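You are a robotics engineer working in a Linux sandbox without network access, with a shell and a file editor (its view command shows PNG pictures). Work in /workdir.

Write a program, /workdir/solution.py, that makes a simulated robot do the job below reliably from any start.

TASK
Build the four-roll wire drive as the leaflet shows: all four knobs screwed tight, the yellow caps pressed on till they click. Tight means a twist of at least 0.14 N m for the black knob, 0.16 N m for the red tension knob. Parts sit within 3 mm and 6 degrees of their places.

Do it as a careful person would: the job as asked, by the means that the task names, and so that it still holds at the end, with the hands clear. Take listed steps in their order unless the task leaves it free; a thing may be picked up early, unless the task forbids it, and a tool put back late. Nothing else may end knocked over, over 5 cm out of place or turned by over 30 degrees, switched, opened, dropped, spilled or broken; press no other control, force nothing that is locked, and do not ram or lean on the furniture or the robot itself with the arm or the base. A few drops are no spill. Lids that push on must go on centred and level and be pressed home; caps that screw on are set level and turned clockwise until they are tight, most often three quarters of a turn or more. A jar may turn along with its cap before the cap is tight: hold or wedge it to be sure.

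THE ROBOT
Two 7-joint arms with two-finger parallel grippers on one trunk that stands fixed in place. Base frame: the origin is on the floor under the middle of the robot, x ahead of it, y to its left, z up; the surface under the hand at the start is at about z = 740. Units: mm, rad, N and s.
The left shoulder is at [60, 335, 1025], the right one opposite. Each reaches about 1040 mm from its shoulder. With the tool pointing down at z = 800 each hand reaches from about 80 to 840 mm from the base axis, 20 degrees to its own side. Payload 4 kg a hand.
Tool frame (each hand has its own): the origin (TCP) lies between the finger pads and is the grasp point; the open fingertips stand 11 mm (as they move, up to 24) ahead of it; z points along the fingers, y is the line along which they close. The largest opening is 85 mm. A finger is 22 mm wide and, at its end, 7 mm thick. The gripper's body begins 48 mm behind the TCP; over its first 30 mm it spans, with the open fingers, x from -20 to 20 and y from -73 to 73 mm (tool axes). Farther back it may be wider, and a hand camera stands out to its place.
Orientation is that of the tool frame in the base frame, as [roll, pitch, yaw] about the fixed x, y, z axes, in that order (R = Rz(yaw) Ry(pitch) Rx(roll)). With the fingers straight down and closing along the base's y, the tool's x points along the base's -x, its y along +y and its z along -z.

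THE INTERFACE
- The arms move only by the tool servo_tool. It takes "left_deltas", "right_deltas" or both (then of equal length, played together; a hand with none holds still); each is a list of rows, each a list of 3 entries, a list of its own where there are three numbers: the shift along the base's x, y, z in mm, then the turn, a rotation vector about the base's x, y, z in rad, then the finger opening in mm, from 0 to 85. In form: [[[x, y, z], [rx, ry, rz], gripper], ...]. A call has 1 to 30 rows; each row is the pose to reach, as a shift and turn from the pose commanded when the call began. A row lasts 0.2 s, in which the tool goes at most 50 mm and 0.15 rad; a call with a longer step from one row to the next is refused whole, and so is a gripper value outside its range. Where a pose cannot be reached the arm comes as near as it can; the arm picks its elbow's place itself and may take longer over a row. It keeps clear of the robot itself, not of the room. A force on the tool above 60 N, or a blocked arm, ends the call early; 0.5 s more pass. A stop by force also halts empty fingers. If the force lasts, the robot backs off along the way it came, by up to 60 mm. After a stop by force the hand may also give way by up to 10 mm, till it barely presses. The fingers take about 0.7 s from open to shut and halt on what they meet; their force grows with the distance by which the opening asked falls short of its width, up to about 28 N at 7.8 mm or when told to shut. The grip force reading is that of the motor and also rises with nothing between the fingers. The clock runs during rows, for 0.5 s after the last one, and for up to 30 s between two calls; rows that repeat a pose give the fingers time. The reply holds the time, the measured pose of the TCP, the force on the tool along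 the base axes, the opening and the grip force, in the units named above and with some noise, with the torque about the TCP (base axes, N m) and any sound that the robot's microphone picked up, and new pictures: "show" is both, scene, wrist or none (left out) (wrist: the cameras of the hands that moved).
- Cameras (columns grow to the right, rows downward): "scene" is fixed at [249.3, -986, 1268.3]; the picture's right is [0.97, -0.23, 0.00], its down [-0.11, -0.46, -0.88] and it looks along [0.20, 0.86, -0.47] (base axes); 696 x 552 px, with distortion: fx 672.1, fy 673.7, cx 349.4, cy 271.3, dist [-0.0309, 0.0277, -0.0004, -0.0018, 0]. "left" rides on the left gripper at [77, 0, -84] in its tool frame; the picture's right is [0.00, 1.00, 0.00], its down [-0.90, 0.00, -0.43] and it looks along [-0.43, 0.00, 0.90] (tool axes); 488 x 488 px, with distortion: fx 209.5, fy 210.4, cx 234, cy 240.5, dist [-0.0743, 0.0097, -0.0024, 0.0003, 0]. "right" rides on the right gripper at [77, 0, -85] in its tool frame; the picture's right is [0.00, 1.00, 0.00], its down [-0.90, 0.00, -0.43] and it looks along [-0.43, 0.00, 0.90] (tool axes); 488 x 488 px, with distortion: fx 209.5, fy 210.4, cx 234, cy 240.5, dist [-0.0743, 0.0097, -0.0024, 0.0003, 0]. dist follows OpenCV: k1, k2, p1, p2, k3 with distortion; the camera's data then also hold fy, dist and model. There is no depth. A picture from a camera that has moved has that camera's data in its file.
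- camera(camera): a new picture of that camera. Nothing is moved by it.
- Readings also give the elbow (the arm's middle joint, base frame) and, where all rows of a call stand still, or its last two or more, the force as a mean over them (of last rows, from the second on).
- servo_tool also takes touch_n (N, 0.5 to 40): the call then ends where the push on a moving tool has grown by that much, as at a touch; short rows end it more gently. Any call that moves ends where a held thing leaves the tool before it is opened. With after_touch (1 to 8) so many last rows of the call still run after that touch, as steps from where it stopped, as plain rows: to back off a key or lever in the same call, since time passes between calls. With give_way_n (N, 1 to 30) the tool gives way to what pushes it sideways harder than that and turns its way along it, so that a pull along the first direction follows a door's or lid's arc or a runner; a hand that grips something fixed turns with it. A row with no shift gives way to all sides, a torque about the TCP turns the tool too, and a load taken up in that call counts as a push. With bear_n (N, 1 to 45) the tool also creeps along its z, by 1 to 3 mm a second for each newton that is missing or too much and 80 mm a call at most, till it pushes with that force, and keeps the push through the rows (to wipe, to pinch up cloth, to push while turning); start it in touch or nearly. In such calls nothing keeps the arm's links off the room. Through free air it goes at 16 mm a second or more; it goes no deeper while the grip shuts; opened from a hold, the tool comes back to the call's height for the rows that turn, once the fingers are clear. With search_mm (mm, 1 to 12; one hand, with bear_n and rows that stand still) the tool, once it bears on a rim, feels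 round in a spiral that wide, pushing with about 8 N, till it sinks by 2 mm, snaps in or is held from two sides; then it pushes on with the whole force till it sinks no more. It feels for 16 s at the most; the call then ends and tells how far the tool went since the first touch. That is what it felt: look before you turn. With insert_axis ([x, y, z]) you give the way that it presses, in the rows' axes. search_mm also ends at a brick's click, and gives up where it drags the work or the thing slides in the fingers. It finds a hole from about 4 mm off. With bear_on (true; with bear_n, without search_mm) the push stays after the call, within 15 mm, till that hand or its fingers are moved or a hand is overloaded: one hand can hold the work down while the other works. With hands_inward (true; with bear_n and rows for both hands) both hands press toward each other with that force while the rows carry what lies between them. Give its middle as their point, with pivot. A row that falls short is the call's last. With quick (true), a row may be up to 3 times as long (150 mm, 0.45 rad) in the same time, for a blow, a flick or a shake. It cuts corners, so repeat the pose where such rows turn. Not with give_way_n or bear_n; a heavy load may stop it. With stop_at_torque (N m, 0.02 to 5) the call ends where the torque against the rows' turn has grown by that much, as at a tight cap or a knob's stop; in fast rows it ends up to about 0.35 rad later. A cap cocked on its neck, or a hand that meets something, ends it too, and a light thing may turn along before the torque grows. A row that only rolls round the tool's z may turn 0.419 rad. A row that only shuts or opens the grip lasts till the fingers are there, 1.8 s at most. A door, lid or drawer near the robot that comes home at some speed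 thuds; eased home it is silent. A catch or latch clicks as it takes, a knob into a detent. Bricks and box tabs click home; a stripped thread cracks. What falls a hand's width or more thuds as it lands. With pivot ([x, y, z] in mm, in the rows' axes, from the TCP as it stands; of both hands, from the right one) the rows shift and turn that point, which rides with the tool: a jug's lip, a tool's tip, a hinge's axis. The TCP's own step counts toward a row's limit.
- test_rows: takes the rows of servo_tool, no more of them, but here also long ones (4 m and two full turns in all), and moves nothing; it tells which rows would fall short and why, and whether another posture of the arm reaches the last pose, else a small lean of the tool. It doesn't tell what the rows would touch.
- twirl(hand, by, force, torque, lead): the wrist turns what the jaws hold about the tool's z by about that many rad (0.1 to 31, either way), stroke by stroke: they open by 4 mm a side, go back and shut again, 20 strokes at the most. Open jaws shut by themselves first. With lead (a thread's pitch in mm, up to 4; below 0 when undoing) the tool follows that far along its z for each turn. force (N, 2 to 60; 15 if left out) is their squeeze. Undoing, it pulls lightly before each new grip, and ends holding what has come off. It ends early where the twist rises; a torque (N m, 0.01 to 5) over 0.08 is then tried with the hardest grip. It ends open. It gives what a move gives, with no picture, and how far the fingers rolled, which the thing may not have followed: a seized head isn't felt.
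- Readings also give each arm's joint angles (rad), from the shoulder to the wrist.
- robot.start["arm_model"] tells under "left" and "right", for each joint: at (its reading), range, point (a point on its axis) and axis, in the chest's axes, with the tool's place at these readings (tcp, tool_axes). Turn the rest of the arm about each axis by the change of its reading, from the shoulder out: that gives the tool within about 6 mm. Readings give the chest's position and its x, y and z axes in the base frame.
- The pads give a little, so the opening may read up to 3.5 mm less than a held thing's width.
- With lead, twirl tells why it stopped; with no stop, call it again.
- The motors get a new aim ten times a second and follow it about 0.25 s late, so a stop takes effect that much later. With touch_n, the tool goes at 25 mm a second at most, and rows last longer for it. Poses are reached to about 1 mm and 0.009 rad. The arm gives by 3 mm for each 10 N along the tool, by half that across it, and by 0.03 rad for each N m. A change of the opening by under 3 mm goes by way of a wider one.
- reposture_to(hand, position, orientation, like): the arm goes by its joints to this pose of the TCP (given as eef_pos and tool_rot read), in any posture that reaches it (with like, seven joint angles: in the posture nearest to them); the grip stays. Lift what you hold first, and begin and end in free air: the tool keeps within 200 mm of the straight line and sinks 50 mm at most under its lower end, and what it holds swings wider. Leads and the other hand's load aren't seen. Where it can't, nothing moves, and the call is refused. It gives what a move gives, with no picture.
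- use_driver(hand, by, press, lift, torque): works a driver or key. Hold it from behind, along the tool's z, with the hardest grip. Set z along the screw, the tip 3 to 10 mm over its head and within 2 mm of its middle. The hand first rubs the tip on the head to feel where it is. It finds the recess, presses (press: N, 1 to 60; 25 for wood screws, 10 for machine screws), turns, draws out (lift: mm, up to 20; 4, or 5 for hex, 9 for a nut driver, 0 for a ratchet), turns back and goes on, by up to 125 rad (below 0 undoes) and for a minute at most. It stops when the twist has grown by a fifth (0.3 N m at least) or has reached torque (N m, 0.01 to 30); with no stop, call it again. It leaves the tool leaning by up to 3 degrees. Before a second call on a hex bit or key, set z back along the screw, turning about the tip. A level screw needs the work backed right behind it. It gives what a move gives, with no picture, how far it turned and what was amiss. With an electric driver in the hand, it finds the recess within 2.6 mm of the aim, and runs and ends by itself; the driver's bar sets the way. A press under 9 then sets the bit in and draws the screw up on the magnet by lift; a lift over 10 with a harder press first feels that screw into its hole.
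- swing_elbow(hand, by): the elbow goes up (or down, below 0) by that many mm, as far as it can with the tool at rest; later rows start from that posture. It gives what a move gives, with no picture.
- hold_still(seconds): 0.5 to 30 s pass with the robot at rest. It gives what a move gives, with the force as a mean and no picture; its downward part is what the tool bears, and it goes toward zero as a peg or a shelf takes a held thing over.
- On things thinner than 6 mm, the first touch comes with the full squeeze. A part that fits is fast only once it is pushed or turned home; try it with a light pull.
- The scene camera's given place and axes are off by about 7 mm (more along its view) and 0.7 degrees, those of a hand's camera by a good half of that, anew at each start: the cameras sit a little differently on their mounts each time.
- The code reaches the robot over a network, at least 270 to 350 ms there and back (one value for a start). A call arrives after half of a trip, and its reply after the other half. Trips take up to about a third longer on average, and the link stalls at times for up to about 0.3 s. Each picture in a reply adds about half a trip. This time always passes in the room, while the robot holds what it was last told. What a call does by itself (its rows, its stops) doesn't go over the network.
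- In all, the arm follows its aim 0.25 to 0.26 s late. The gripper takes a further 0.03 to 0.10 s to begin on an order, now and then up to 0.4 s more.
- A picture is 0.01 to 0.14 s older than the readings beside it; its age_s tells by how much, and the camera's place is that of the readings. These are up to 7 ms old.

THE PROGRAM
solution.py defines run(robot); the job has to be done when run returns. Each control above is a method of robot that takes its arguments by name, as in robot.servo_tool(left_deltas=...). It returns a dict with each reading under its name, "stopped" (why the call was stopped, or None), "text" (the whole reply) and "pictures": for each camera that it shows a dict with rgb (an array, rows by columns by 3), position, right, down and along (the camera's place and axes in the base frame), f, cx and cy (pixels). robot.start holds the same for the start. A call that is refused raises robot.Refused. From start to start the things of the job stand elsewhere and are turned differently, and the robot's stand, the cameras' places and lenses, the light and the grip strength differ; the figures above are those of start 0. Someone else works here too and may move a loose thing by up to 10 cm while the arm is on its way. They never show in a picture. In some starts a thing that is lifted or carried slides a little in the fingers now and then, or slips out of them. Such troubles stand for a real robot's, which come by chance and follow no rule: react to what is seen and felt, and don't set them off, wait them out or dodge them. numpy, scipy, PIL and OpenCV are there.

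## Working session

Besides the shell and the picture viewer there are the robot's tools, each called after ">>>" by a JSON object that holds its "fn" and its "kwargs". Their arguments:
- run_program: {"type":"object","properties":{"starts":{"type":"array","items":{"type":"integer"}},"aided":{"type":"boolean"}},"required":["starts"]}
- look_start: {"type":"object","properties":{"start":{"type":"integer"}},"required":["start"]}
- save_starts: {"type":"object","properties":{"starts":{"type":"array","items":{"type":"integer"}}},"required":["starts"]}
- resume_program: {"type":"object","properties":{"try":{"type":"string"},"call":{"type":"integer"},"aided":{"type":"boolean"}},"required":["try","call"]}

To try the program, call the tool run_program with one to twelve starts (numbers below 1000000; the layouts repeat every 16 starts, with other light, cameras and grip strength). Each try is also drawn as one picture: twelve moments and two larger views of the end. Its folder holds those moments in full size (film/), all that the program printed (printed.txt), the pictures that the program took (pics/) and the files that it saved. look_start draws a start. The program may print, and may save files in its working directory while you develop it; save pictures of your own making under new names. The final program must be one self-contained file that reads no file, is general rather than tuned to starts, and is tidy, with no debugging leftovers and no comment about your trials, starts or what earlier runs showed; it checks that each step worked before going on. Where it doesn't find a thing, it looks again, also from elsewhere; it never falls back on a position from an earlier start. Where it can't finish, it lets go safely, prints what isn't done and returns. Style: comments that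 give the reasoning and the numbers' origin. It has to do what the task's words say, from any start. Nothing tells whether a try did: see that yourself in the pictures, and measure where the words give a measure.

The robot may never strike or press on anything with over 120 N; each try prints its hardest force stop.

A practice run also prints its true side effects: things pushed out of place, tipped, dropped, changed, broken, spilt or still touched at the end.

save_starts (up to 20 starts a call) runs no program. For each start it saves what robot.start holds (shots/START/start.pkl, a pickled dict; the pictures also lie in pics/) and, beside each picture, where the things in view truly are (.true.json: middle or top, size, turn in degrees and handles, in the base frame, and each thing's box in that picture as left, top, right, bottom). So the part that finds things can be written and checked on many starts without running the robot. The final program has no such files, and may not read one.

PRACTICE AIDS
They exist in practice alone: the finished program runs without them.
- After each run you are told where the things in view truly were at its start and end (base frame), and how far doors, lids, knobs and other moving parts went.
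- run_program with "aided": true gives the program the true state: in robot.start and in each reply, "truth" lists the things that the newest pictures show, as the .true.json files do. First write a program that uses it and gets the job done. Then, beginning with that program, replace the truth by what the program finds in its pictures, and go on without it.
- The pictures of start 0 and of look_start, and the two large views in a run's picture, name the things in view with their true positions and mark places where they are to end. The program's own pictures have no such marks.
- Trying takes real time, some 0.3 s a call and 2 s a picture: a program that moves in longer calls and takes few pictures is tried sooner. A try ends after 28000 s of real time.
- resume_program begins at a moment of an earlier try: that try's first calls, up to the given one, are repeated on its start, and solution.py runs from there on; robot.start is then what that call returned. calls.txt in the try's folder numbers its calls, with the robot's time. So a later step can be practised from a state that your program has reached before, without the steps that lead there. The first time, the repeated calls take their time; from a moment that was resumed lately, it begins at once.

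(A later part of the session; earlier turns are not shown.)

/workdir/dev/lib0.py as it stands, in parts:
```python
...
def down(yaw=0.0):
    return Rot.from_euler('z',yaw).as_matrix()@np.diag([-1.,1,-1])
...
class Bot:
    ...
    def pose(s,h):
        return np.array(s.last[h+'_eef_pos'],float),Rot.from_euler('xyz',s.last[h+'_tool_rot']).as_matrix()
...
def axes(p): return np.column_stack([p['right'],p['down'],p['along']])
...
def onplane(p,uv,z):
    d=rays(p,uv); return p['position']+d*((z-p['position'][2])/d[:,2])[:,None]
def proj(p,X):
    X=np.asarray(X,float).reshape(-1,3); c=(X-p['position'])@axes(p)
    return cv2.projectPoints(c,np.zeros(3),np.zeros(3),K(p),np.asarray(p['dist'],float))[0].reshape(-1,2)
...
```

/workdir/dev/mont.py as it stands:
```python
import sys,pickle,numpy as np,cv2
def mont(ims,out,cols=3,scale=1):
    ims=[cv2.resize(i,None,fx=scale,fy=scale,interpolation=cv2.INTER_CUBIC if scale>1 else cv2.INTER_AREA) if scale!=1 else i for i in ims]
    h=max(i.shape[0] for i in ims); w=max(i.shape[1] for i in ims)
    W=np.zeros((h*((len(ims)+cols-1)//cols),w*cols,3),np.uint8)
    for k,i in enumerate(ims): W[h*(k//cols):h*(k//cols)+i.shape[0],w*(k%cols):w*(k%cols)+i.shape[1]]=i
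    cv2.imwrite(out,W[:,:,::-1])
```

```bash
cd /workdir/dev; python3 - <<'E'
from mont import *
from lib0 import *
L=pickle.load(open('../runs/003_start0/shots.pkl','rb'))
print([(i,p['tag']) for i,p in enumerate(L)])
mont([L[i]['rgb'][20:290,44:444] for i in (10,11,12,15,16,18)],'../pics/a.png',2,1.9)
for p in L[:22]:
    l=p['last']; q=np.array(l['right_eef_pos']); R=Rot.from_euler('xyz',l['right_tool_rot']).as_matrix()
    print((R.T@(p['position']-q)).round(2),Rot.from_matrix(R.T@axes(p)).as_rotvec().round(4))
print(L[33]['last']['text'][:1500]); print(L[0]['reply']['text'],L[0]['reply']['taken'])
E
```

```text
[(0, 'p'), (1, 'p'), (2, 'p'), (3, 'p'), (4, 'p'), (5, 'p'), (6, 'p'), (7, 'p'), (8, 'p'), (9, 'p'), (10, 'pc'), (11, 'pc'), (12, 'pc'), (13, 'pc'), (14, 'pc'), (15, 'pc'), (16, 'pc'), (17, 'pc'), (18, 'pc'), (19, 'p'), (20, 'roll'), (21, 'roll'), (22, 'roll'), (23, 'proll'), (24, 'proll'), (25, 'proll'), (26, 'gear'), (27, 'gear'), (28, 'gear'), (29, 'arm'), (30, 'arm'), (31, 'arm'), (32, 'red'), (33, 'red'), (34, 'red'), (35, 'guide'), (36, 'guide'), (37, 'knob'), (38, 'knob'), (39, 'knob'), (40, 'knob'), (41, 'knob'), (42, 'cap'), (43, 'g51'), (44, 'g40'), (45, 'g25'), (46, 'g14'), (47, 'g0')]
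[ 76.5   -0.53 -84.4 ] [-0.3495 -0.3478  1.5437]
[ 76.79  -0.43 -84.27] [-0.3502 -0.3467  1.5446]
[ 76.7  -0.6 -84.1] [-0.3503 -0.3465  1.5433]
[ 7.623e+01 -1.000e-02 -8.430e+01] [-0.3478 -0.3474  1.5435]
[ 76.47   0.34 -84.15] [-0.3473 -0.3487  1.5428]
[ 76.77   0.32 -84.17] [-0.3475 -0.349   1.5415]
[ 77.2    0.79 -84.45] [-0.3471 -0.3505  1.5417]
[ 77.08   0.48 -84.69] [-0.3488 -0.3503  1.5424]
[ 7.60e+01 -2.00e-02 -8.43e+01] [-0.3465 -0.3476  1.543 ]
[ 76.85  -0.59 -84.25] [-0.3504 -0.3471  1.544 ]
[ 76.79  -0.6  -84.11] [-0.348  -0.3488  1.5444]
[ 76.72  -0.87 -84.17] [-0.3493 -0.3473  1.545 ]
[ 77.06  -0.6  -84.28] [-0.3478 -0.3488  1.5448]
[ 76.98  -0.5  -84.34] [-0.348  -0.3487  1.5444]
[ 76.81  -0.57 -84.61] [-0.3497 -0.3471  1.5452]
[ 76.4   -0.7  -84.42] [-0.3479 -0.3487  1.5449]
[ 76.76  -0.3  -84.39] [-0.3482 -0.3489  1.5444]
[ 76.87  -0.7  -84.05] [-0.3482 -0.3487  1.5447]
[ 76.91  -0.78 -84.41] [-0.3494 -0.3485  1.5442]
[ 76.88  -0.56 -84.53] [-0.3497 -0.3475  1.5437]
[ 7.638e+01 -1.000e-02 -8.444e+01] [-0.349  -0.3476  1.5435]
[ 76.89  -0.64 -84.44] [-0.3485 -0.3466  1.5449]
clock: 113.5
left_eef_pos: [421.8, 399.8, 1098.9]
left_tool_rot: [3.138, 0.002, 2.642]
left_ft_force: [0.0, -0.5, 0.1]
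left_wrist_torque: [0.03, 0.01, 0.03]
left_finger_gap: 85.2
left_finger_force: 0.1
left_joint angles: [-1.112, 0.7, -1.777, 1.52, 0.698, 1.742, 3.056]
left_elbow: [166.7, 572.0, 1352.3]
right_eef_pos: [454.5, -279.6, 828.9]
right_tool_rot: [3.14, 0.585, 3.138]
right_ft_force: [0.5, 1.1, 0.6]
right_wrist_torque: [0.03, 0.01, -0.01]
right_finger_gap: 85.1
right_finger_force: 0.1
right_joint angles: [-0.346, 0.623, -0.771, 2.529, 2.274, 0.716, 0.705]
right_elbow: [287.1, -416.9, 1369.8]
right hand out of reach, approached as far as the arm can: row 5 (row 5: joint 4 at its end (1 is at the shoulder); short by 2.0 mm and 0.052 rad)
right joints allow a turn about the tool's z of: [4.189, -2.269]
chest position: [-0.0, 0.2, 1024.9]
chest axes: [[1.0, 0.0, 0.0], [0.0, 1.0, 0.0], [0.0, 0.0, 1.0]]
taken 
```

View /workdir/pics/a.png

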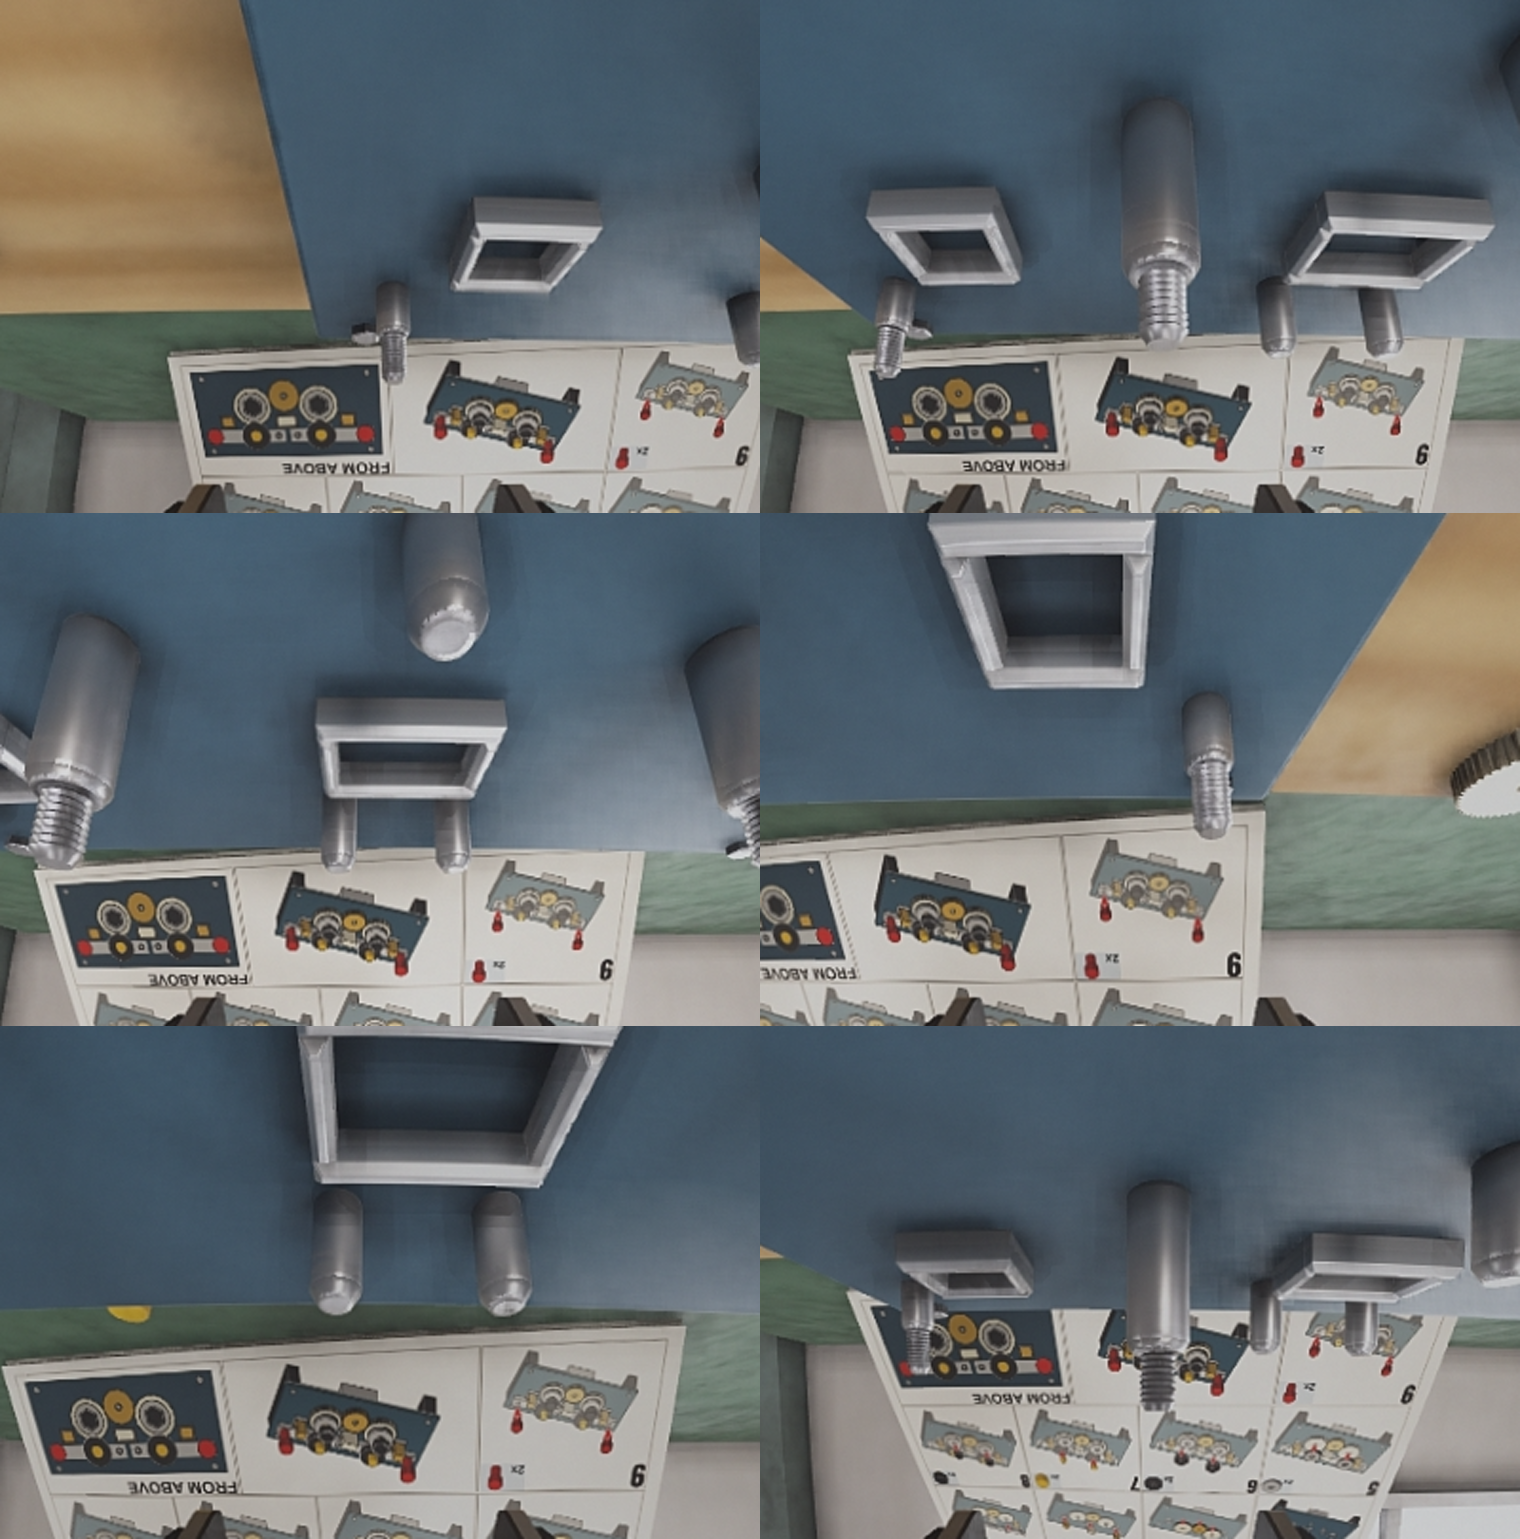

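```bash
cd /workdir/dev; python3 - <<'E'
from mont import *
from lib0 import *
L=pickle.load(open('../runs/003_start0/shots.pkl','rb'))
T={'roll':[546,-342,756],'proll':[440,-397,756],'gear':[459,-495,746],'arm':[572,-478,763],'red':[405,-280,775],'guide':[295,-303,768],'knob':[272,-199,753],'cap':[264,-99,748]}
ims=[]
for i in (21,22,24,25,27,28,29,30,32,33,35,36,37,38,39,40,41,42):
    p=L[i]; u,v=proj(p,T[p['tag']])[0]
    w=170 if p['tag']!='arm' else 255
    im=cv2.getRectSubPix(p['rgb'],(w,w),(float(u),float(v)))
    ims.append(cv2.resize(im,(255,255),interpolation=cv2.INTER_CUBIC))
mont(ims,'../pics/a.png',6,1)
mont([L[i]['rgb'][220:,84:384] for i in range(43,48)],'../pics/b.png',5,1)
E
```

```text
(no output)
```

View /workdir/pics/a.png

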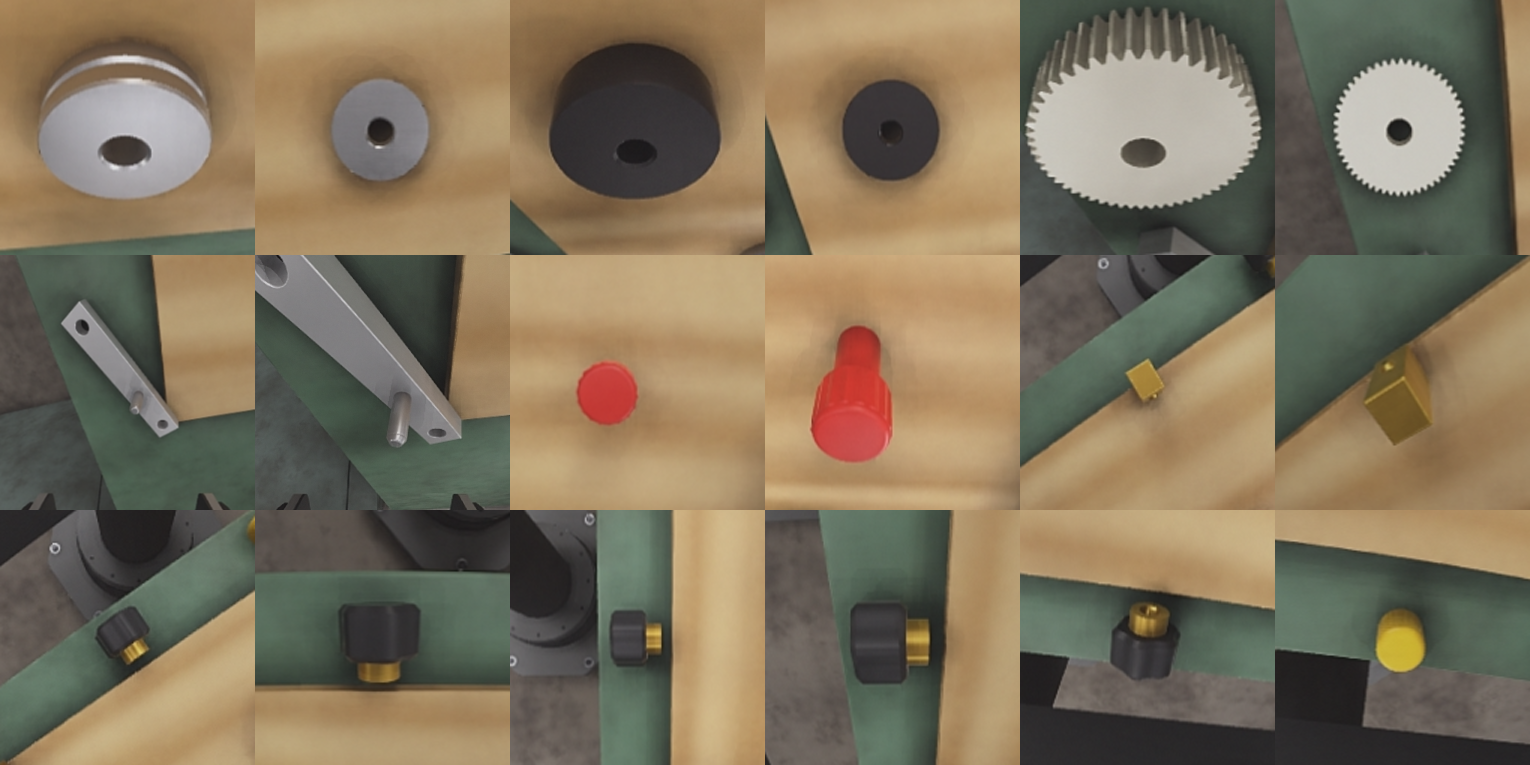

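View /workdir/pics/b.png

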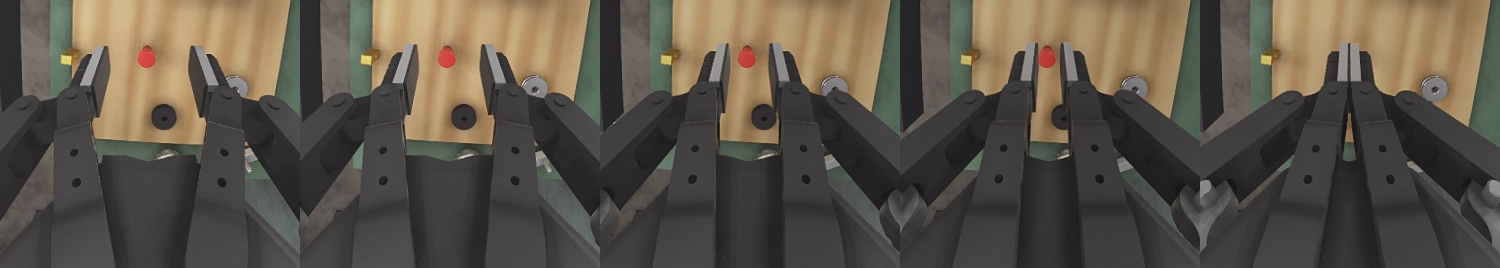

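```bash
cd /workdir/dev; python3 - <<'E'
from mont import *
from lib0 import *
L=pickle.load(open('../runs/003_start0/shots.pkl','rb'))
# orthophotos at several heights from several yaws
ims=[]
for i in (0,1,4,6):
    p=L[i]
    X,Y=np.meshgrid(np.arange(565,405,-1/2.8),np.arange(65,-200,-1/2.8),indexing='ij')
    uv=proj(p,np.c_[X.ravel(),Y.ravel(),np.full(X.size,798.)]).reshape(*X.shape,2).astype(np.float32)
    ims.append(cv2.remap(p['rgb'],uv[...,0],uv[...,1],cv2.INTER_CUBIC))
mont(ims,'../pics/a.png',2)
for s in range(16):
    st=pickle.load(open(f'../shots/{s}/start.pkl','rb'))
    out=[]
    for c in ('left','right'):
        p=st['pictures'][c]; im=cv2.GaussianBlur(p['rgb'].astype(np.float32),(0,0),1)+4
        m=((np.log(im[...,2]/im[...,0])>0.25)&(im[...,2]>im[...,1]*1.05)&(im[...,2]>50)).astype(np.uint8)
        n,lab,stt,_=cv2.connectedComponentsWithStats(m); k=1+np.argmax(stt[1:,4])
        v,u=np.nonzero(lab==k); P=onplane(p,np.c_[u,v],798)
        r=cv2.minAreaRect(P[:,:2].astype(np.float32))
        out.append((np.round(r[0]).tolist(),np.round(r[1]).tolist(),round(r[2]),np.median(p['rgb'][lab==k],0).tolist()))
    print(s,*out,st['pictures']['left']['cx'],st['pictures']['left']['dist'][0])
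E
```

```text
0 ([485.0, -54.0], [246.0, 117.0], 90, [83.0, 112.0, 133.0]) ([481.0, -63.0], [110.0, 240.0], 0, [90.0, 117.0, 137.0]) 234.0 -0.0743
1 ([530.0, -106.0], [240.0, 110.0], 90, [88.0, 112.0, 124.0]) ([535.0, -114.0], [112.0, 245.0], 0, [102.0, 128.0, 144.0]) 234.0 -0.0743
2 ([584.0, 43.0], [117.0, 245.0], 1, [85.0, 112.0, 135.0]) ([583.0, 36.0], [114.0, 245.0], 0, [99.0, 125.0, 147.0]) 234.0 -0.0743
3 ([536.0, -156.0], [247.0, 119.0], 89, [63.0, 88.0, 108.0]) ([536.0, -164.0], [240.0, 114.0], 90, [74.0, 99.0, 118.0]) 234.0 -0.0743
4 ([586.0, 36.0], [243.0, 115.0], 90, [87.0, 112.0, 122.0]) ([578.0, 37.0], [240.0, 112.0], 90, [119.0, 147.0, 165.0]) 234.0 -0.0743
5 ([432.0, 21.0], [193.0, 117.0], 90, [80.0, 109.0, 127.0]) ([435.0, -12.0], [249.0, 116.0], 90, [82.0, 113.0, 132.0]) 234.0 -0.0743
6 ([434.0, -6.0], [241.0, 113.0], 90, [65.0, 89.0, 100.0]) ([434.0, -4.0], [114.0, 248.0], 0, [78.0, 100.0, 110.0]) 234.0 -0.0743
7 ([435.0, 34.0], [247.0, 116.0], 90, [70.0, 94.0, 108.0]) ([433.0, 35.0], [115.0, 246.0], 1, [90.0, 123.0, 141.0]) 234.0 -0.0743
8 ([434.0, -167.0], [115.0, 252.0], 0, [76.0, 98.0, 109.0]) ([439.0, -162.0], [112.0, 242.0], 0, [85.0, 112.0, 127.0]) 234.0 -0.0743
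9 ([532.0, -0.0], [241.0, 114.0], 89, [69.0, 90.0, 113.0]) ([528.0, -8.0], [114.0, 242.0], 0, [84.0, 108.0, 126.0]) 234.0 -0.0743
10 ([434.0, 35.0], [119.0, 253.0], 1, [66.0, 90.0, 108.0]) ([438.0, 38.0], [115.0, 250.0], 0, [84.0, 111.0, 131.0]) 234.0 -0.0743
11 ([486.0, -117.0], [250.0, 117.0], 90, [69.0, 91.0, 105.0]) ([480.0, -109.0], [116.0, 247.0], 0, [73.0, 97.0, 115.0]) 234.0 -0.0743
12 ([530.0, -39.0], [219.0, 117.0], 90, [74.0, 102.0, 123.0]) ([536.0, -60.0], [114.0, 241.0], 1, [83.0, 109.0, 126.0]) 234.0 -0.0743
13 ([578.0, -60.0], [244.0, 116.0], 89, [67.0, 87.0, 100.0]) ([574.0, -66.0], [113.0, 237.0], 0, [83.0, 107.0, 122.0]) 234.0 -0.0743
14 ([438.0, -3.0], [113.0, 248.0], 1, [74.0, 97.0, 113.0]) ([435.0, -9.0], [117.0, 250.0], 0, [72.0, 97.0, 115.0]) 234.0 -0.0743
15 ([531.0, -109.0], [116.0, 251.0], 0, [68.0, 89.0, 101.0]) ([527.0, -112.0], [116.0, 250.0], 1, [99.0, 129.0, 145.0]) 234.0 -0.0743
```

View /workdir/pics/a.png

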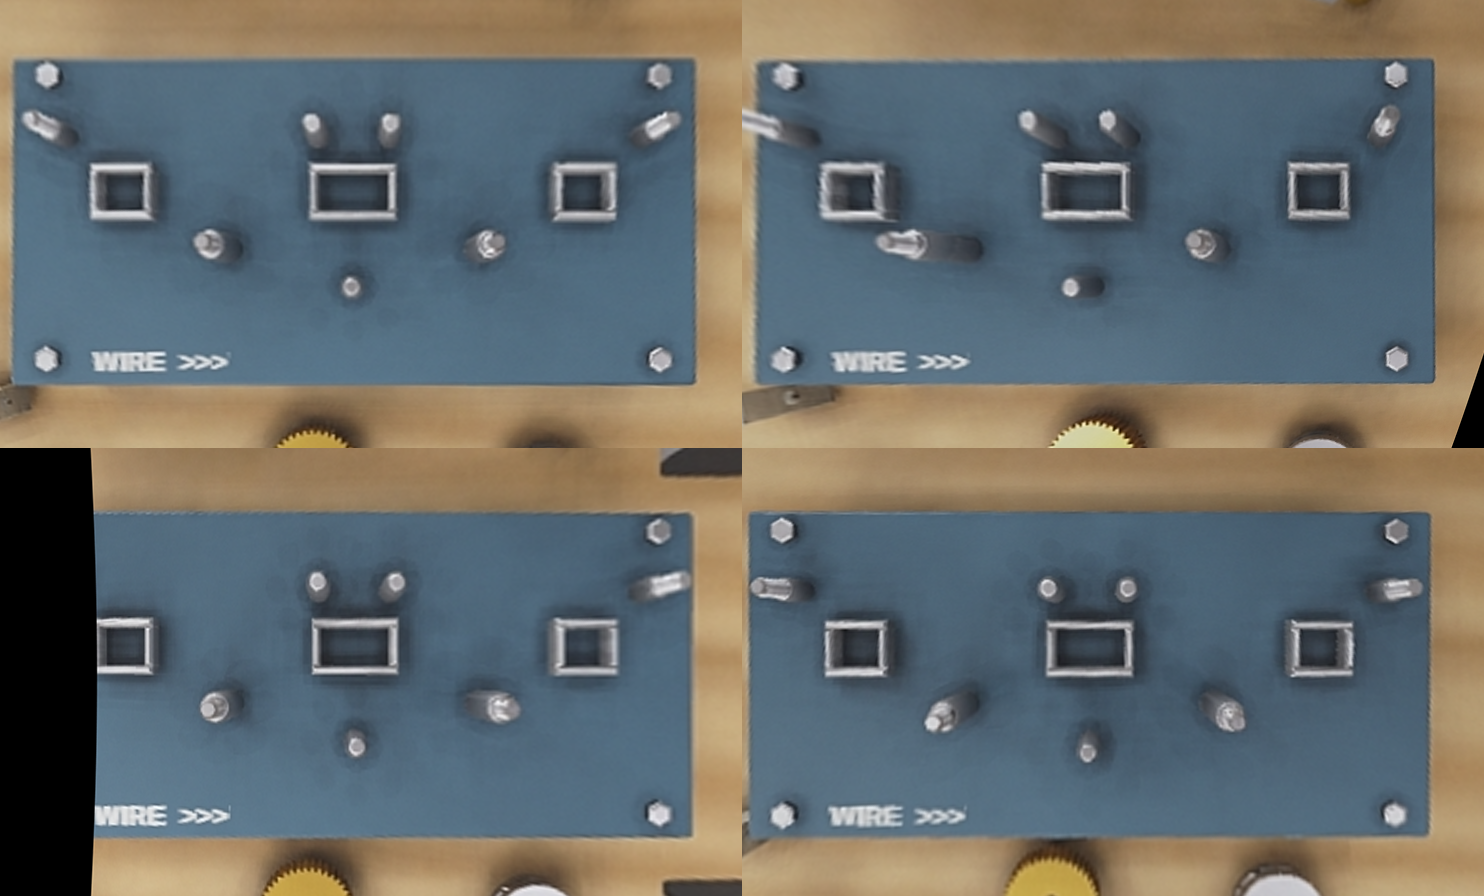

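```bash
cd /workdir; cat > dev/ex3.py <<'E'
def tilt(yaw,pitch=0,roll=0): return Rot.from_euler('ZYX',[yaw,-pitch,roll]).as_matrix()@down(0)
def run(robot):
    t0=time.time()
    st=robot.start; C=[]
    for c in ('left','right'):
        p=st['pictures'][c]; im=cv2.GaussianBlur(p['rgb'].astype(np.float32),(0,0),1)+4
        m=((np.log(im[...,2]/im[...,0])>0.25)&(im[...,2]>im[...,1]*1.05)&(im[...,2]>50)).astype(np.uint8)
        n,lab,stt,_=cv2.connectedComponentsWithStats(m); k=1+np.argmax(stt[1:,4])
        v,u=np.nonzero(lab==k); P=onplane(p,np.c_[u,v],798)
        r=cv2.minAreaRect(P[:,:2].astype(np.float32)); C.append((abs(max(r[1])-244),r[0]))
    cx,cy=min(C)[1]
    b=Bot(robot); cmd={h:b.pose(h) for h in ('left','right')}; log=[]
    def go(tag,show=True,hold=2,**goal):
        D={h:(np.array(g[0],float)-cmd[h][0],Rot.from_matrix(g[1]@cmd[h][1].T).as_rotvec()) for h,g in goal.items()}
        n=int(max(max(2,np.ceil(1.5*np.linalg.norm(d)/48),np.ceil(1.5*np.linalg.norm(r)/0.145)) for d,r in D.values()))
        s=np.arange(1,n+1)/n; s=np.r_[s*s*(3-2*s),[1]*hold]
        r=robot.servo_tool(**{h+'_deltas':[[(d*k).tolist(),(rv*k).tolist(),85] for k in s] for h,(d,rv) in D.items()},**({'show':'wrist'} if show else {}))
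        b.last=r
        for h,g in goal.items():
            cmd[h]=(np.array(g[0],float),g[1]); q,Q=b.pose(h)
            print(r['clock'],round(time.time()-t0),tag,h,(q-g[0]).round(1),(Rot.from_matrix(Q@g[1].T).as_rotvec()*1000).round(0),r[h+'_joint angles'],[l for l in r['text'].split('\n') if 'reach' in l],r['stopped'],file=out)
            if np.linalg.norm(q-g[0])>5: cmd[h]=(q,Q)
        if show: r['tag']=tag; log.append(r)
    out=open('log.txt','w')
    for dx,dy in ((-30,330),(100,380),(100,170),(-30,170)):
        go('survey',left=([cx+dx,cy+dy,990],tilt(-0.0)),right=([cx+dx,cy-dy,990],tilt(0)))
    for h,o,sg in (('right','left',-1),('left','right',1)):
        go('park',show=False,hold=0,**{o:([400,-sg*400+cy/2,1000],tilt(-0.8))})
        for yaw,pitch,roll,dist in ((0,0.25,0.3,170),(0,0,-0.35,170),(-1.5,0,0,190),(-3.0,-0.1,0,170)):
            R=tilt(yaw,pitch,roll); cam=np.array([cx,cy,798.])-R@np.array([-0.15,0,1])*dist
            go('cal',**{h:(cam-R@np.array([77,0,-85.]),R)})
        go('up',show=False,hold=0,**{h:([cx-50,cy,980],tilt(-1.5))})
    pickle.dump(log,open('shots.pkl','wb')); out.close()
E
cat dev/lib0.py dev/ex3.py > solution.py
```

```text
(no output)
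```

>>> {"fn": "run_program", "kwargs": {"starts": [4,13,15,10], "aided": true}}

```text
start 4: the program ran to its end; ended at 50 s after 16 calls; force stops 0; side effects: none; picture: runs/004_start4/film.png
truly, at the start (base frame, mm): brass pinion middle [386.0, -193.0, 755.0], turned -152.0 degrees; white wire guide middle [372.0, -108.0, 758.0], turned 46.0 degrees; white gear middle [582.0, 343.0, 756.0], turned 66.0 degrees; grooved drive roll middle [702.0, 157.0, 756.0], turned -145.0 degrees; pressure arm middle [511.0, 302.0, 767.0], turned 73.0 degrees; black pressure roll middle [379.0, 312.0, 752.0], turned -129.0 degrees; brass wire guide middle [472.0, -109.0, 768.0], turned 82.0 degrees; white gear middle [697.0, -55.0, 756.0], turned 151.0 degrees; grooved drive roll middle [446.0, -34.0, 756.0], turned -154.0 degrees; pressure arm middle [649.0, -255.0, 767.0], turned -90.0 degrees; black pressure roll middle [667.0, -361.0, 752.0], turned -37.0 degrees; brass wire guide middle [415.0, 26.0, 768.0], turned -179.0 degrees; black knob middle [771.0, 299.0, 752.0], turned -132.0 degrees; yellow axle cap middle [700.0, 379.0, 758.0], turned -107.0 degrees; red tension knob middle [658.0, 467.0, 763.0], turned -38.0 degrees; black knob middle [747.0, -165.0, 753.0], turned -86.0 degrees
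truly, at the end (base frame, mm): brass pinion middle [386.0, -193.0, 755.0], turned -152.0 degrees; white wire guide middle [372.0, -108.0, 758.0], turned 46.0 degrees; white gear middle [582.0, 343.0, 756.0], turned 66.0 degrees; grooved drive roll middle [702.0, 157.0, 756.0], turned -145.0 degrees; pressure arm middle [511.0, 302.0, 767.0], turned 73.0 degrees; black pressure roll middle [379.0, 312.0, 752.0], turned -129.0 degrees; brass wire guide middle [472.0, -109.0, 768.0], turned 82.0 degrees; white gear middle [697.0, -55.0, 756.0], turned 151.0 degrees; grooved drive roll middle [446.0, -34.0, 756.0], turned -154.0 degrees; pressure arm middle [649.0, -255.0, 767.0], turned -90.0 degrees; black pressure roll middle [667.0, -361.0, 752.0], turned -37.0 degrees; brass wire guide middle [415.0, 26.0, 768.0], turned -179.0 degrees; black knob middle [771.0, 299.0, 752.0], turned -132.0 degrees; yellow axle cap middle [700.0, 379.0, 758.0], turned -107.0 degrees; red tension knob middle [658.0, 467.0, 763.0], turned -38.0 degrees; black knob middle [747.0, -165.0, 753.0], turned -86.0 degrees

start 13: the program ran to its end; ended at 52 s after 16 calls; force stops 0; side effects: none; picture: runs/004_start13/film.png
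truly, at the start (base frame, mm): brass pinion middle [458.0, -62.0, 756.0], turned 93.0 degrees; white wire guide middle [397.0, 208.0, 768.0], turned -105.0 degrees; white gear middle [698.0, 147.0, 756.0], turned 38.0 degrees; grooved drive roll middle [373.0, 6.0, 751.0], turned -57.0 degrees; pressure arm middle [729.0, 291.0, 766.0], turned 0.0 degrees; black pressure roll middle [547.0, 260.0, 756.0], turned -46.0 degrees; brass wire guide middle [459.0, 177.0, 768.0], turned 118.0 degrees; white gear middle [689.0, -73.0, 756.0], turned 178.0 degrees; grooved drive roll middle [658.0, -362.0, 756.0], turned 149.0 degrees; pressure arm middle [677.0, -287.0, 767.0], turned -157.0 degrees; black pressure roll middle [383.0, -325.0, 753.0], turned 147.0 degrees; brass wire guide middle [423.0, 146.0, 768.0], turned 16.0 degrees; black knob middle [747.0, 49.0, 753.0], turned 89.0 degrees; yellow axle cap middle [601.0, 378.0, 748.0], turned -165.0 degrees; red tension knob middle [593.0, 127.0, 773.0], turned 80.0 degrees; black knob middle [468.0, -171.0, 762.0], turned -119.0 degrees
truly, at the end (base frame, mm): brass pinion middle [458.0, -62.0, 756.0], turned 93.0 degrees; white wire guide middle [397.0, 208.0, 768.0], turned -105.0 degrees; white gear middle [698.0, 147.0, 756.0], turned 38.0 degrees; grooved drive roll middle [373.0, 6.0, 751.0], turned -57.0 degrees; pressure arm middle [729.0, 291.0, 766.0], turned 0.0 degrees; black pressure roll middle [547.0, 260.0, 756.0], turned -46.0 degrees; brass wire guide middle [459.0, 177.0, 768.0], turned 118.0 degrees; white gear middle [689.0, -73.0, 756.0], turned 178.0 degrees; grooved drive roll middle [658.0, -362.0, 756.0], turned 149.0 degrees; pressure arm middle [677.0, -287.0, 767.0], turned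 -157.0 degrees; black pressure roll middle [383.0, -325.0, 753.0], turned 147.0 degrees; brass wire guide middle [423.0, 146.0, 768.0], turned 16.0 degrees; black knob middle [747.0, 49.0, 753.0], turned 89.0 degrees; yellow axle cap middle [601.0, 378.0, 748.0], turned -165.0 degrees; red tension knob middle [593.0, 127.0, 773.0], turned 80.0 degrees; black knob middle [468.0, -171.0, 762.0], turned -119.0 degrees

start 15: the program ran to its end; ended at 50 s after 16 calls; force stops 0; side effects: none; picture: runs/004_start15/film.png
truly, at the start (base frame, mm): brass pinion middle [588.0, -297.0, 756.0], turned 121.0 degrees; white wire guide middle [646.0, -152.0, 768.0], turned -158.0 degrees; white gear middle [547.0, 207.0, 756.0], turned 165.0 degrees; grooved drive roll middle [639.0, 271.0, 756.0], turned 150.0 degrees; pressure arm middle [375.0, 190.0, 767.0], turned -168.0 degrees; black pressure roll middle [432.0, -24.0, 756.0], turned 55.0 degrees; brass wire guide middle [396.0, 148.0, 768.0], turned 15.0 degrees; white gear middle [759.0, -362.0, 746.0], turned 143.0 degrees; grooved drive roll middle [486.0, -280.0, 756.0], turned -178.0 degrees; pressure arm middle [517.0, -494.0, 767.0], turned 128.0 degrees; black pressure roll middle [374.0, -156.0, 756.0], turned -34.0 degrees; brass wire guide middle [325.0, -144.0, 758.0], turned 91.0 degrees; black knob middle [532.0, 56.0, 762.0], turned -92.0 degrees; yellow axle cap middle [628.0, 110.0, 758.0], turned 120.0 degrees; red tension knob middle [697.0, 50.0, 751.0], turned 94.0 degrees; black knob middle [464.0, -338.0, 762.0], turned 108.0 degrees
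truly, at the end (base frame, mm): brass pinion middle [588.0, -297.0, 756.0], turned 121.0 degrees; white wire guide middle [646.0, -152.0, 768.0], turned -158.0 degrees; white gear middle [547.0, 207.0, 756.0], turned 165.0 degrees; grooved drive roll middle [639.0, 271.0, 756.0], turned 150.0 degrees; pressure arm middle [375.0, 190.0, 767.0], turned -168.0 degrees; black pressure roll middle [432.0, -24.0, 756.0], turned 55.0 degrees; brass wire guide middle [396.0, 148.0, 768.0], turned 15.0 degrees; white gear middle [759.0, -362.0, 746.0], turned 143.0 degrees; grooved drive roll middle [486.0, -280.0, 756.0], turned -178.0 degrees; pressure arm middle [517.0, -494.0, 767.0], turned 128.0 degrees; black pressure roll middle [374.0, -156.0, 756.0], turned -34.0 degrees; brass wire guide middle [325.0, -144.0, 758.0], turned 91.0 degrees; black knob middle [532.0, 56.0, 762.0], turned -92.0 degrees; yellow axle cap middle [628.0, 110.0, 758.0], turned 120.0 degrees; red tension knob middle [697.0, 50.0, 751.0], turned 94.0 degrees; black knob middle [464.0, -338.0, 762.0], turned 108.0 degrees

start 10: the program ran to its end; ended at 53 s after 16 calls; force stops 0; side effects: none; picture: runs/004_start10/film.png
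truly, at the start (base frame, mm): brass pinion middle [565.0, 79.0, 756.0], turned -18.0 degrees; white wire guide middle [361.0, -227.0, 768.0], turned -171.0 degrees; white gear middle [273.0, 247.0, 756.0], turned 63.0 degrees; grooved drive roll middle [411.0, 206.0, 756.0], turned 20.0 degrees; pressure arm middle [413.0, 456.0, 759.0], turned -171.0 degrees; black pressure roll middle [376.0, 327.0, 756.0], turned -172.0 degrees; brass wire guide middle [457.0, 256.0, 768.0], turned -108.0 degrees; white gear middle [556.0, -168.0, 756.0], turned 93.0 degrees; grooved drive roll middle [548.0, -397.0, 746.0], turned -136.0 degrees; pressure arm middle [264.0, -224.0, 767.0], turned -53.0 degrees; black pressure roll middle [454.0, -276.0, 756.0], turned 6.0 degrees; brass wire guide middle [346.0, 19.0, 768.0], turned -30.0 degrees; black knob middle [261.0, 336.0, 762.0], turned 18.0 degrees; yellow axle cap middle [218.0, -15.0, 748.0], turned 79.0 degrees; red tension knob middle [565.0, 171.0, 773.0], turned 172.0 degrees; black knob middle [566.0, -248.0, 762.0], turned -84.0 degrees
truly, at the end (base frame, mm): brass pinion middle [565.0, 79.0, 756.0], turned -18.0 degrees; white wire guide middle [361.0, -227.0, 768.0], turned -171.0 degrees; white gear middle [273.0, 247.0, 756.0], turned 63.0 degrees; grooved drive roll middle [411.0, 206.0, 756.0], turned 20.0 degrees; pressure arm middle [413.0, 456.0, 759.0], turned -171.0 degrees; black pressure roll middle [376.0, 327.0, 756.0], turned -172.0 degrees; brass wire guide middle [457.0, 256.0, 768.0], turned -108.0 degrees; white gear middle [556.0, -168.0, 756.0], turned 93.0 degrees; grooved drive roll middle [548.0, -397.0, 746.0], turned -136.0 degrees; pressure arm middle [264.0, -224.0, 767.0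], turned -53.0 degrees; black pressure roll middle [454.0, -276.0, 756.0], turned 6.0 degrees; brass wire guide middle [346.0, 19.0, 768.0], turned -30.0 degrees; black knob middle [261.0, 336.0, 762.0], turned 18.0 degrees; yellow axle cap middle [218.0, -15.0, 748.0], turned 79.0 degrees; red tension knob middle [565.0, 171.0, 773.0], turned 172.0 degrees; black knob middle [566.0, -248.0, 762.0], turned -84.0 degrees
```

```bash
cd /workdir; ls -l --time-style=full-iso runs; cat runs/*_start4/log.txt runs/*_start10/log.txt | cut -c1-250
```

```text
total 24
drwxr-xr-x 4 agent agent 4096 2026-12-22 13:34:50.519179478 +0000 002_start0
drwxr-xr-x 4 agent agent 4096 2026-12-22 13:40:04.407190950 +0000 003_start0
drwxr-xr-x 4 agent agent 4096 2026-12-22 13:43:44.251198985 +0000 004_start10
drwxr-xr-x 4 agent agent 4096 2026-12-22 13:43:45.643199036 +0000 004_start13
drwxr-xr-x 4 agent agent 4096 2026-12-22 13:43:44.911199010 +0000 004_start15
drwxr-xr-x 4 agent agent 4096 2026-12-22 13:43:43.359198953 +0000 004_start4
2.5 5 survey left [-1.1  0.8  0.3] [-1. -0.  0.] [-0.45, 0.569, -0.637, 1.379, 0.34, 1.302, 2.941] [] None
2.5 5 survey right [ 0.6  0.3 -1.6] [-1. -0.  0.] [-0.305, 0.578, -0.646, 1.377, 0.347, 1.302, 2.789] [] None
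5.0 10 survey left [-0.3  0.5  1.2] [-1. -0.  0.] [-0.339, 0.929, -0.681, 0.7, 0.529, 1.628, 3.061] [] None
5.0 10 survey right [ 0.9 -1.4  0.9] [-1. -0.  0.] [-0.206, 0.895, -0.572, 0.737, 0.436, 1.593, 2.976] [] None
8.0 16 survey left [-0.5 -1.3 -1.3] [-1. -0.  0.] [0.016, 0.944, -0.649, 0.661, 0.513, 1.637, 2.745] [] None
8.0 16 survey right [-1.7 -1.6 -0.5] [-1. -0.  0.] [0.18, 0.986, -0.536, 0.525, 0.443, 1.688, 2.702] [] None
10.6 21 survey left [1.2 0.3 1.4] [-1. -0.  0.] [-0.161, 0.63, -0.731, 1.312, 0.415, 1.349, 2.578] [] None
10.6 21 survey right [-1.9  0.2  0.5] [-1. -0.  0.] [0.054, 0.648, -0.611, 1.237, 0.361, 1.363, 2.501] [] None
13.7 24 park left [-1.3  0.7  0.7] [-2. -3. -5.] [-1.115, 1.038, -1.969, 1.822, 0.944, 1.765, 3.065] [] None
16.2 27 cal right [ 1.1 -1.2  3. ] [-5.  2. -1.] [0.148, 0.805, -0.609, 1.384, 0.445, 0.719, 2.37] [] None
19.2 32 cal right [ -5.6 -11.    1.1] [118. -49.  15.] [0.679, 1.344, -0.271, 0.047, 0.489, 1.855, 2.508] ['right hand out of reach, approached as far as the arm can: row 7 (row 7: joint 4 at its end (1 is at the shoulder); short by 9.0 mm and 0.105 
23.8 39 cal right [-0.1  0.5  0.6] [-2.  0.  4.] [0.469, 0.86, -0.166, 1.002, 0.133, 1.288, 1.031] [] None
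28.4 46 cal right [ 0.2  0.6 -1. ] [-4.  1.  1.] [0.791, 0.749, 0.206, 1.323, -0.108, 0.998, -0.447] [] None
32.7 49 up right [0.8 1.1 0.4] [ 5. -3.  0.] [0.576, 0.766, -0.183, 0.942, 0.127, 1.438, 0.916] [] None
36.3 54 park right [-0.5  1.3 -0.2] [-0. -3. -1.] [-0.321, 0.145, -0.194, 1.862, 0.03, 1.134, 2.457] [] None
40.6 58 cal left [0.5 0.7 0.1] [ 2.  4. -1.] [0.351, 1.145, -1.08, 0.942, 1.281, 1.651, 1.951] [] None
43.6 63 cal left [-1.7  0.3 -0.4] [ 1. -0. -1.] [-0.209, 1.278, -1.47, 1.148, 1.049, 1.323, 2.236] [] None
47.1 68 cal left [ 15.8  26.4 -10.2] [-95.  94. 508.] [0.105, 1.447, -1.932, 0.929, 1.571, 1.866, 3.06] ['left hand out of reach, approached as far as the arm can: row 11 (row 11: joint 7 at its end (1 is at the shoulder); short by 11.0 mm and 0.175 
48.8 71 cal left [ 77.6 -10.5  13.7] [-114.  205. 1998.] [0.096, 1.45, -1.929, 0.941, 1.567, 1.864, 3.063] ['left hand out of reach, approached as far as the arm can: row 3 (row 3: joint 7 at its end (1 is at the shoulder); short by 4.0 mm and 0.105 
50.0 73 up left [ 66.6 -18.5 -86.5] [-96.  84. 490.] [0.099, 1.461, -1.967, 0.96, 1.602, 1.885, 3.06] ['left hand out of reach, approached as far as the arm can: row 1 (row 1: joint 7 at its end (1 is at the shoulder); short by 7.0 mm and 0.035 rad)'
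2.5 5 survey left [-0.5  0.1  0.3] [ 1. -0. -0.] [-0.733, 0.234, -0.75, 1.852, 0.176, 1.122, 3.061] [] None
2.5 5 survey right [ 0.5  0.8 -1.4] [-1. -0.  1.] [-0.471, 0.23, -0.7, 1.854, 0.164, 1.115, 2.854] [] None
5.1 11 survey left [-1.   0.7  0.4] [ 1. -0. -0.] [-0.653, 0.585, -0.792, 1.419, 0.419, 1.311, 2.978] [] None
5.1 11 survey right [ 0.1 -1.1  0. ] [-1. -0.  1.] [-0.412, 0.522, -0.618, 1.449, 0.307, 1.267, 2.908] [] None
8.1 16 survey left [ 0.3 -0.6 -0.6] [ 1. -0. -0.] [-0.201, 0.604, -0.782, 1.389, 0.426, 1.321, 2.545] [] None
8.1 16 survey right [0.2 0.2 0. ] [-1. -0.  1.] [0.049, 0.616, -0.62, 1.297, 0.351, 1.335, 2.48] [] None
10.7 20 survey left [-0.   0.3 -0.7] [ 1. -0. -0.] [-0.356, 0.325, -0.894, 1.798, 0.276, 1.15, 2.515] [] None
10.7 20 survey right [-0.1 -0.1  0.2] [-1. -0.  1.] [-0.003, 0.356, -0.702, 1.705, 0.246, 1.169, 2.377] [] None
14.0 24 park left [-0.2  1.5 -0.2] [-0.  0.  0.] [-1.11, 1.045, -1.969, 1.819, 0.953, 1.773, 3.06] [] None
16.6 28 cal right [ 1.3 -0.3  0.4] [-1.  4.  1.] [0.246, 0.562, -0.569, 1.847, 0.483, 0.468, 2.096] [] None
19.7 33 cal right [-0.   0.2  0.4] [ 2. -2.  4.] [0.784, 1.026, -0.237, 0.81, 0.408, 1.611, 2.164] [] None
24.3 38 cal right [-0.9  0.8  0.2] [-2. -2. -3.] [0.695, 0.576, -0.007, 1.546, 0.007, 1.018, 0.934] [] None
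29.0 47 cal right [-0.3 -0.4 -0.1] [-4.  1. -2.] [1.148, 0.555, 0.387, 1.733, -0.187, 0.82, -0.56] [] None
33.3 51 up right [-0.5  0.5 -0.8] [ 0. -2. -3.] [0.857, 0.487, 0.021, 1.433, -0.01, 1.22, 0.805] [] None
37.0 55 park right [ 0.8 -0.7 -0.6] [ 1. -1. -5.] [-0.019, 0.14, 0.157, 1.868, -0.026, 1.136, 2.522] [] None
41.2 59 cal left [ 0.8  0.1 -0.2] [ 2. -0. -1.] [0.349, 0.963, -1.079, 1.447, 1.121, 1.55, 1.541] [] None
44.3 64 cal left [ 0.1 -1.   0.1] [ 0. -2.  0.] [-0.358, 1.11, -1.449, 1.717, 1.019, 1.063, 1.887] [] None
49.0 70 cal left [-0.2 -0.3 -1. ] [ 0. -1.  0.] [0.099, 1.187, -1.588, 1.468, 1.19, 1.625, 3.06] [] None
51.0 75 cal left [ 54.8 -36.3  22. ] [ -83.   59. 1358.] [0.19, 1.499, -2.039, 1.511, 1.532, 2.049, 3.058] ['left hand out of reach, approached as far as the arm can: row 4 (row 4: joint 6, 7 at its end (1 is at the shoulder); short by 3.0 mm and 0.0
52.8 76 up left [ 0.4  0.3 -0.3] [ 2. -3. -5.] [0.026, 1.159, -1.881, 1.595, 1.136, 1.847, 2.899] [] None
```

```bash
cd /workdir
cd dev; python3 - <<'E'
from mont import *
ims=[]
for s in (4,13,15,10):
    L=pickle.load(open(f'../runs/004_start{s}/shots.pkl','rb'))
    ims+=[L[2]['pictures']['right']['rgb'][:300],L[2]['pictures']['left']['rgb'][:300],L[0]['pictures']['left']['rgb'][:300]]
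mont(ims,'../pics/a.png',3)
E
```

```text
(no output)
```

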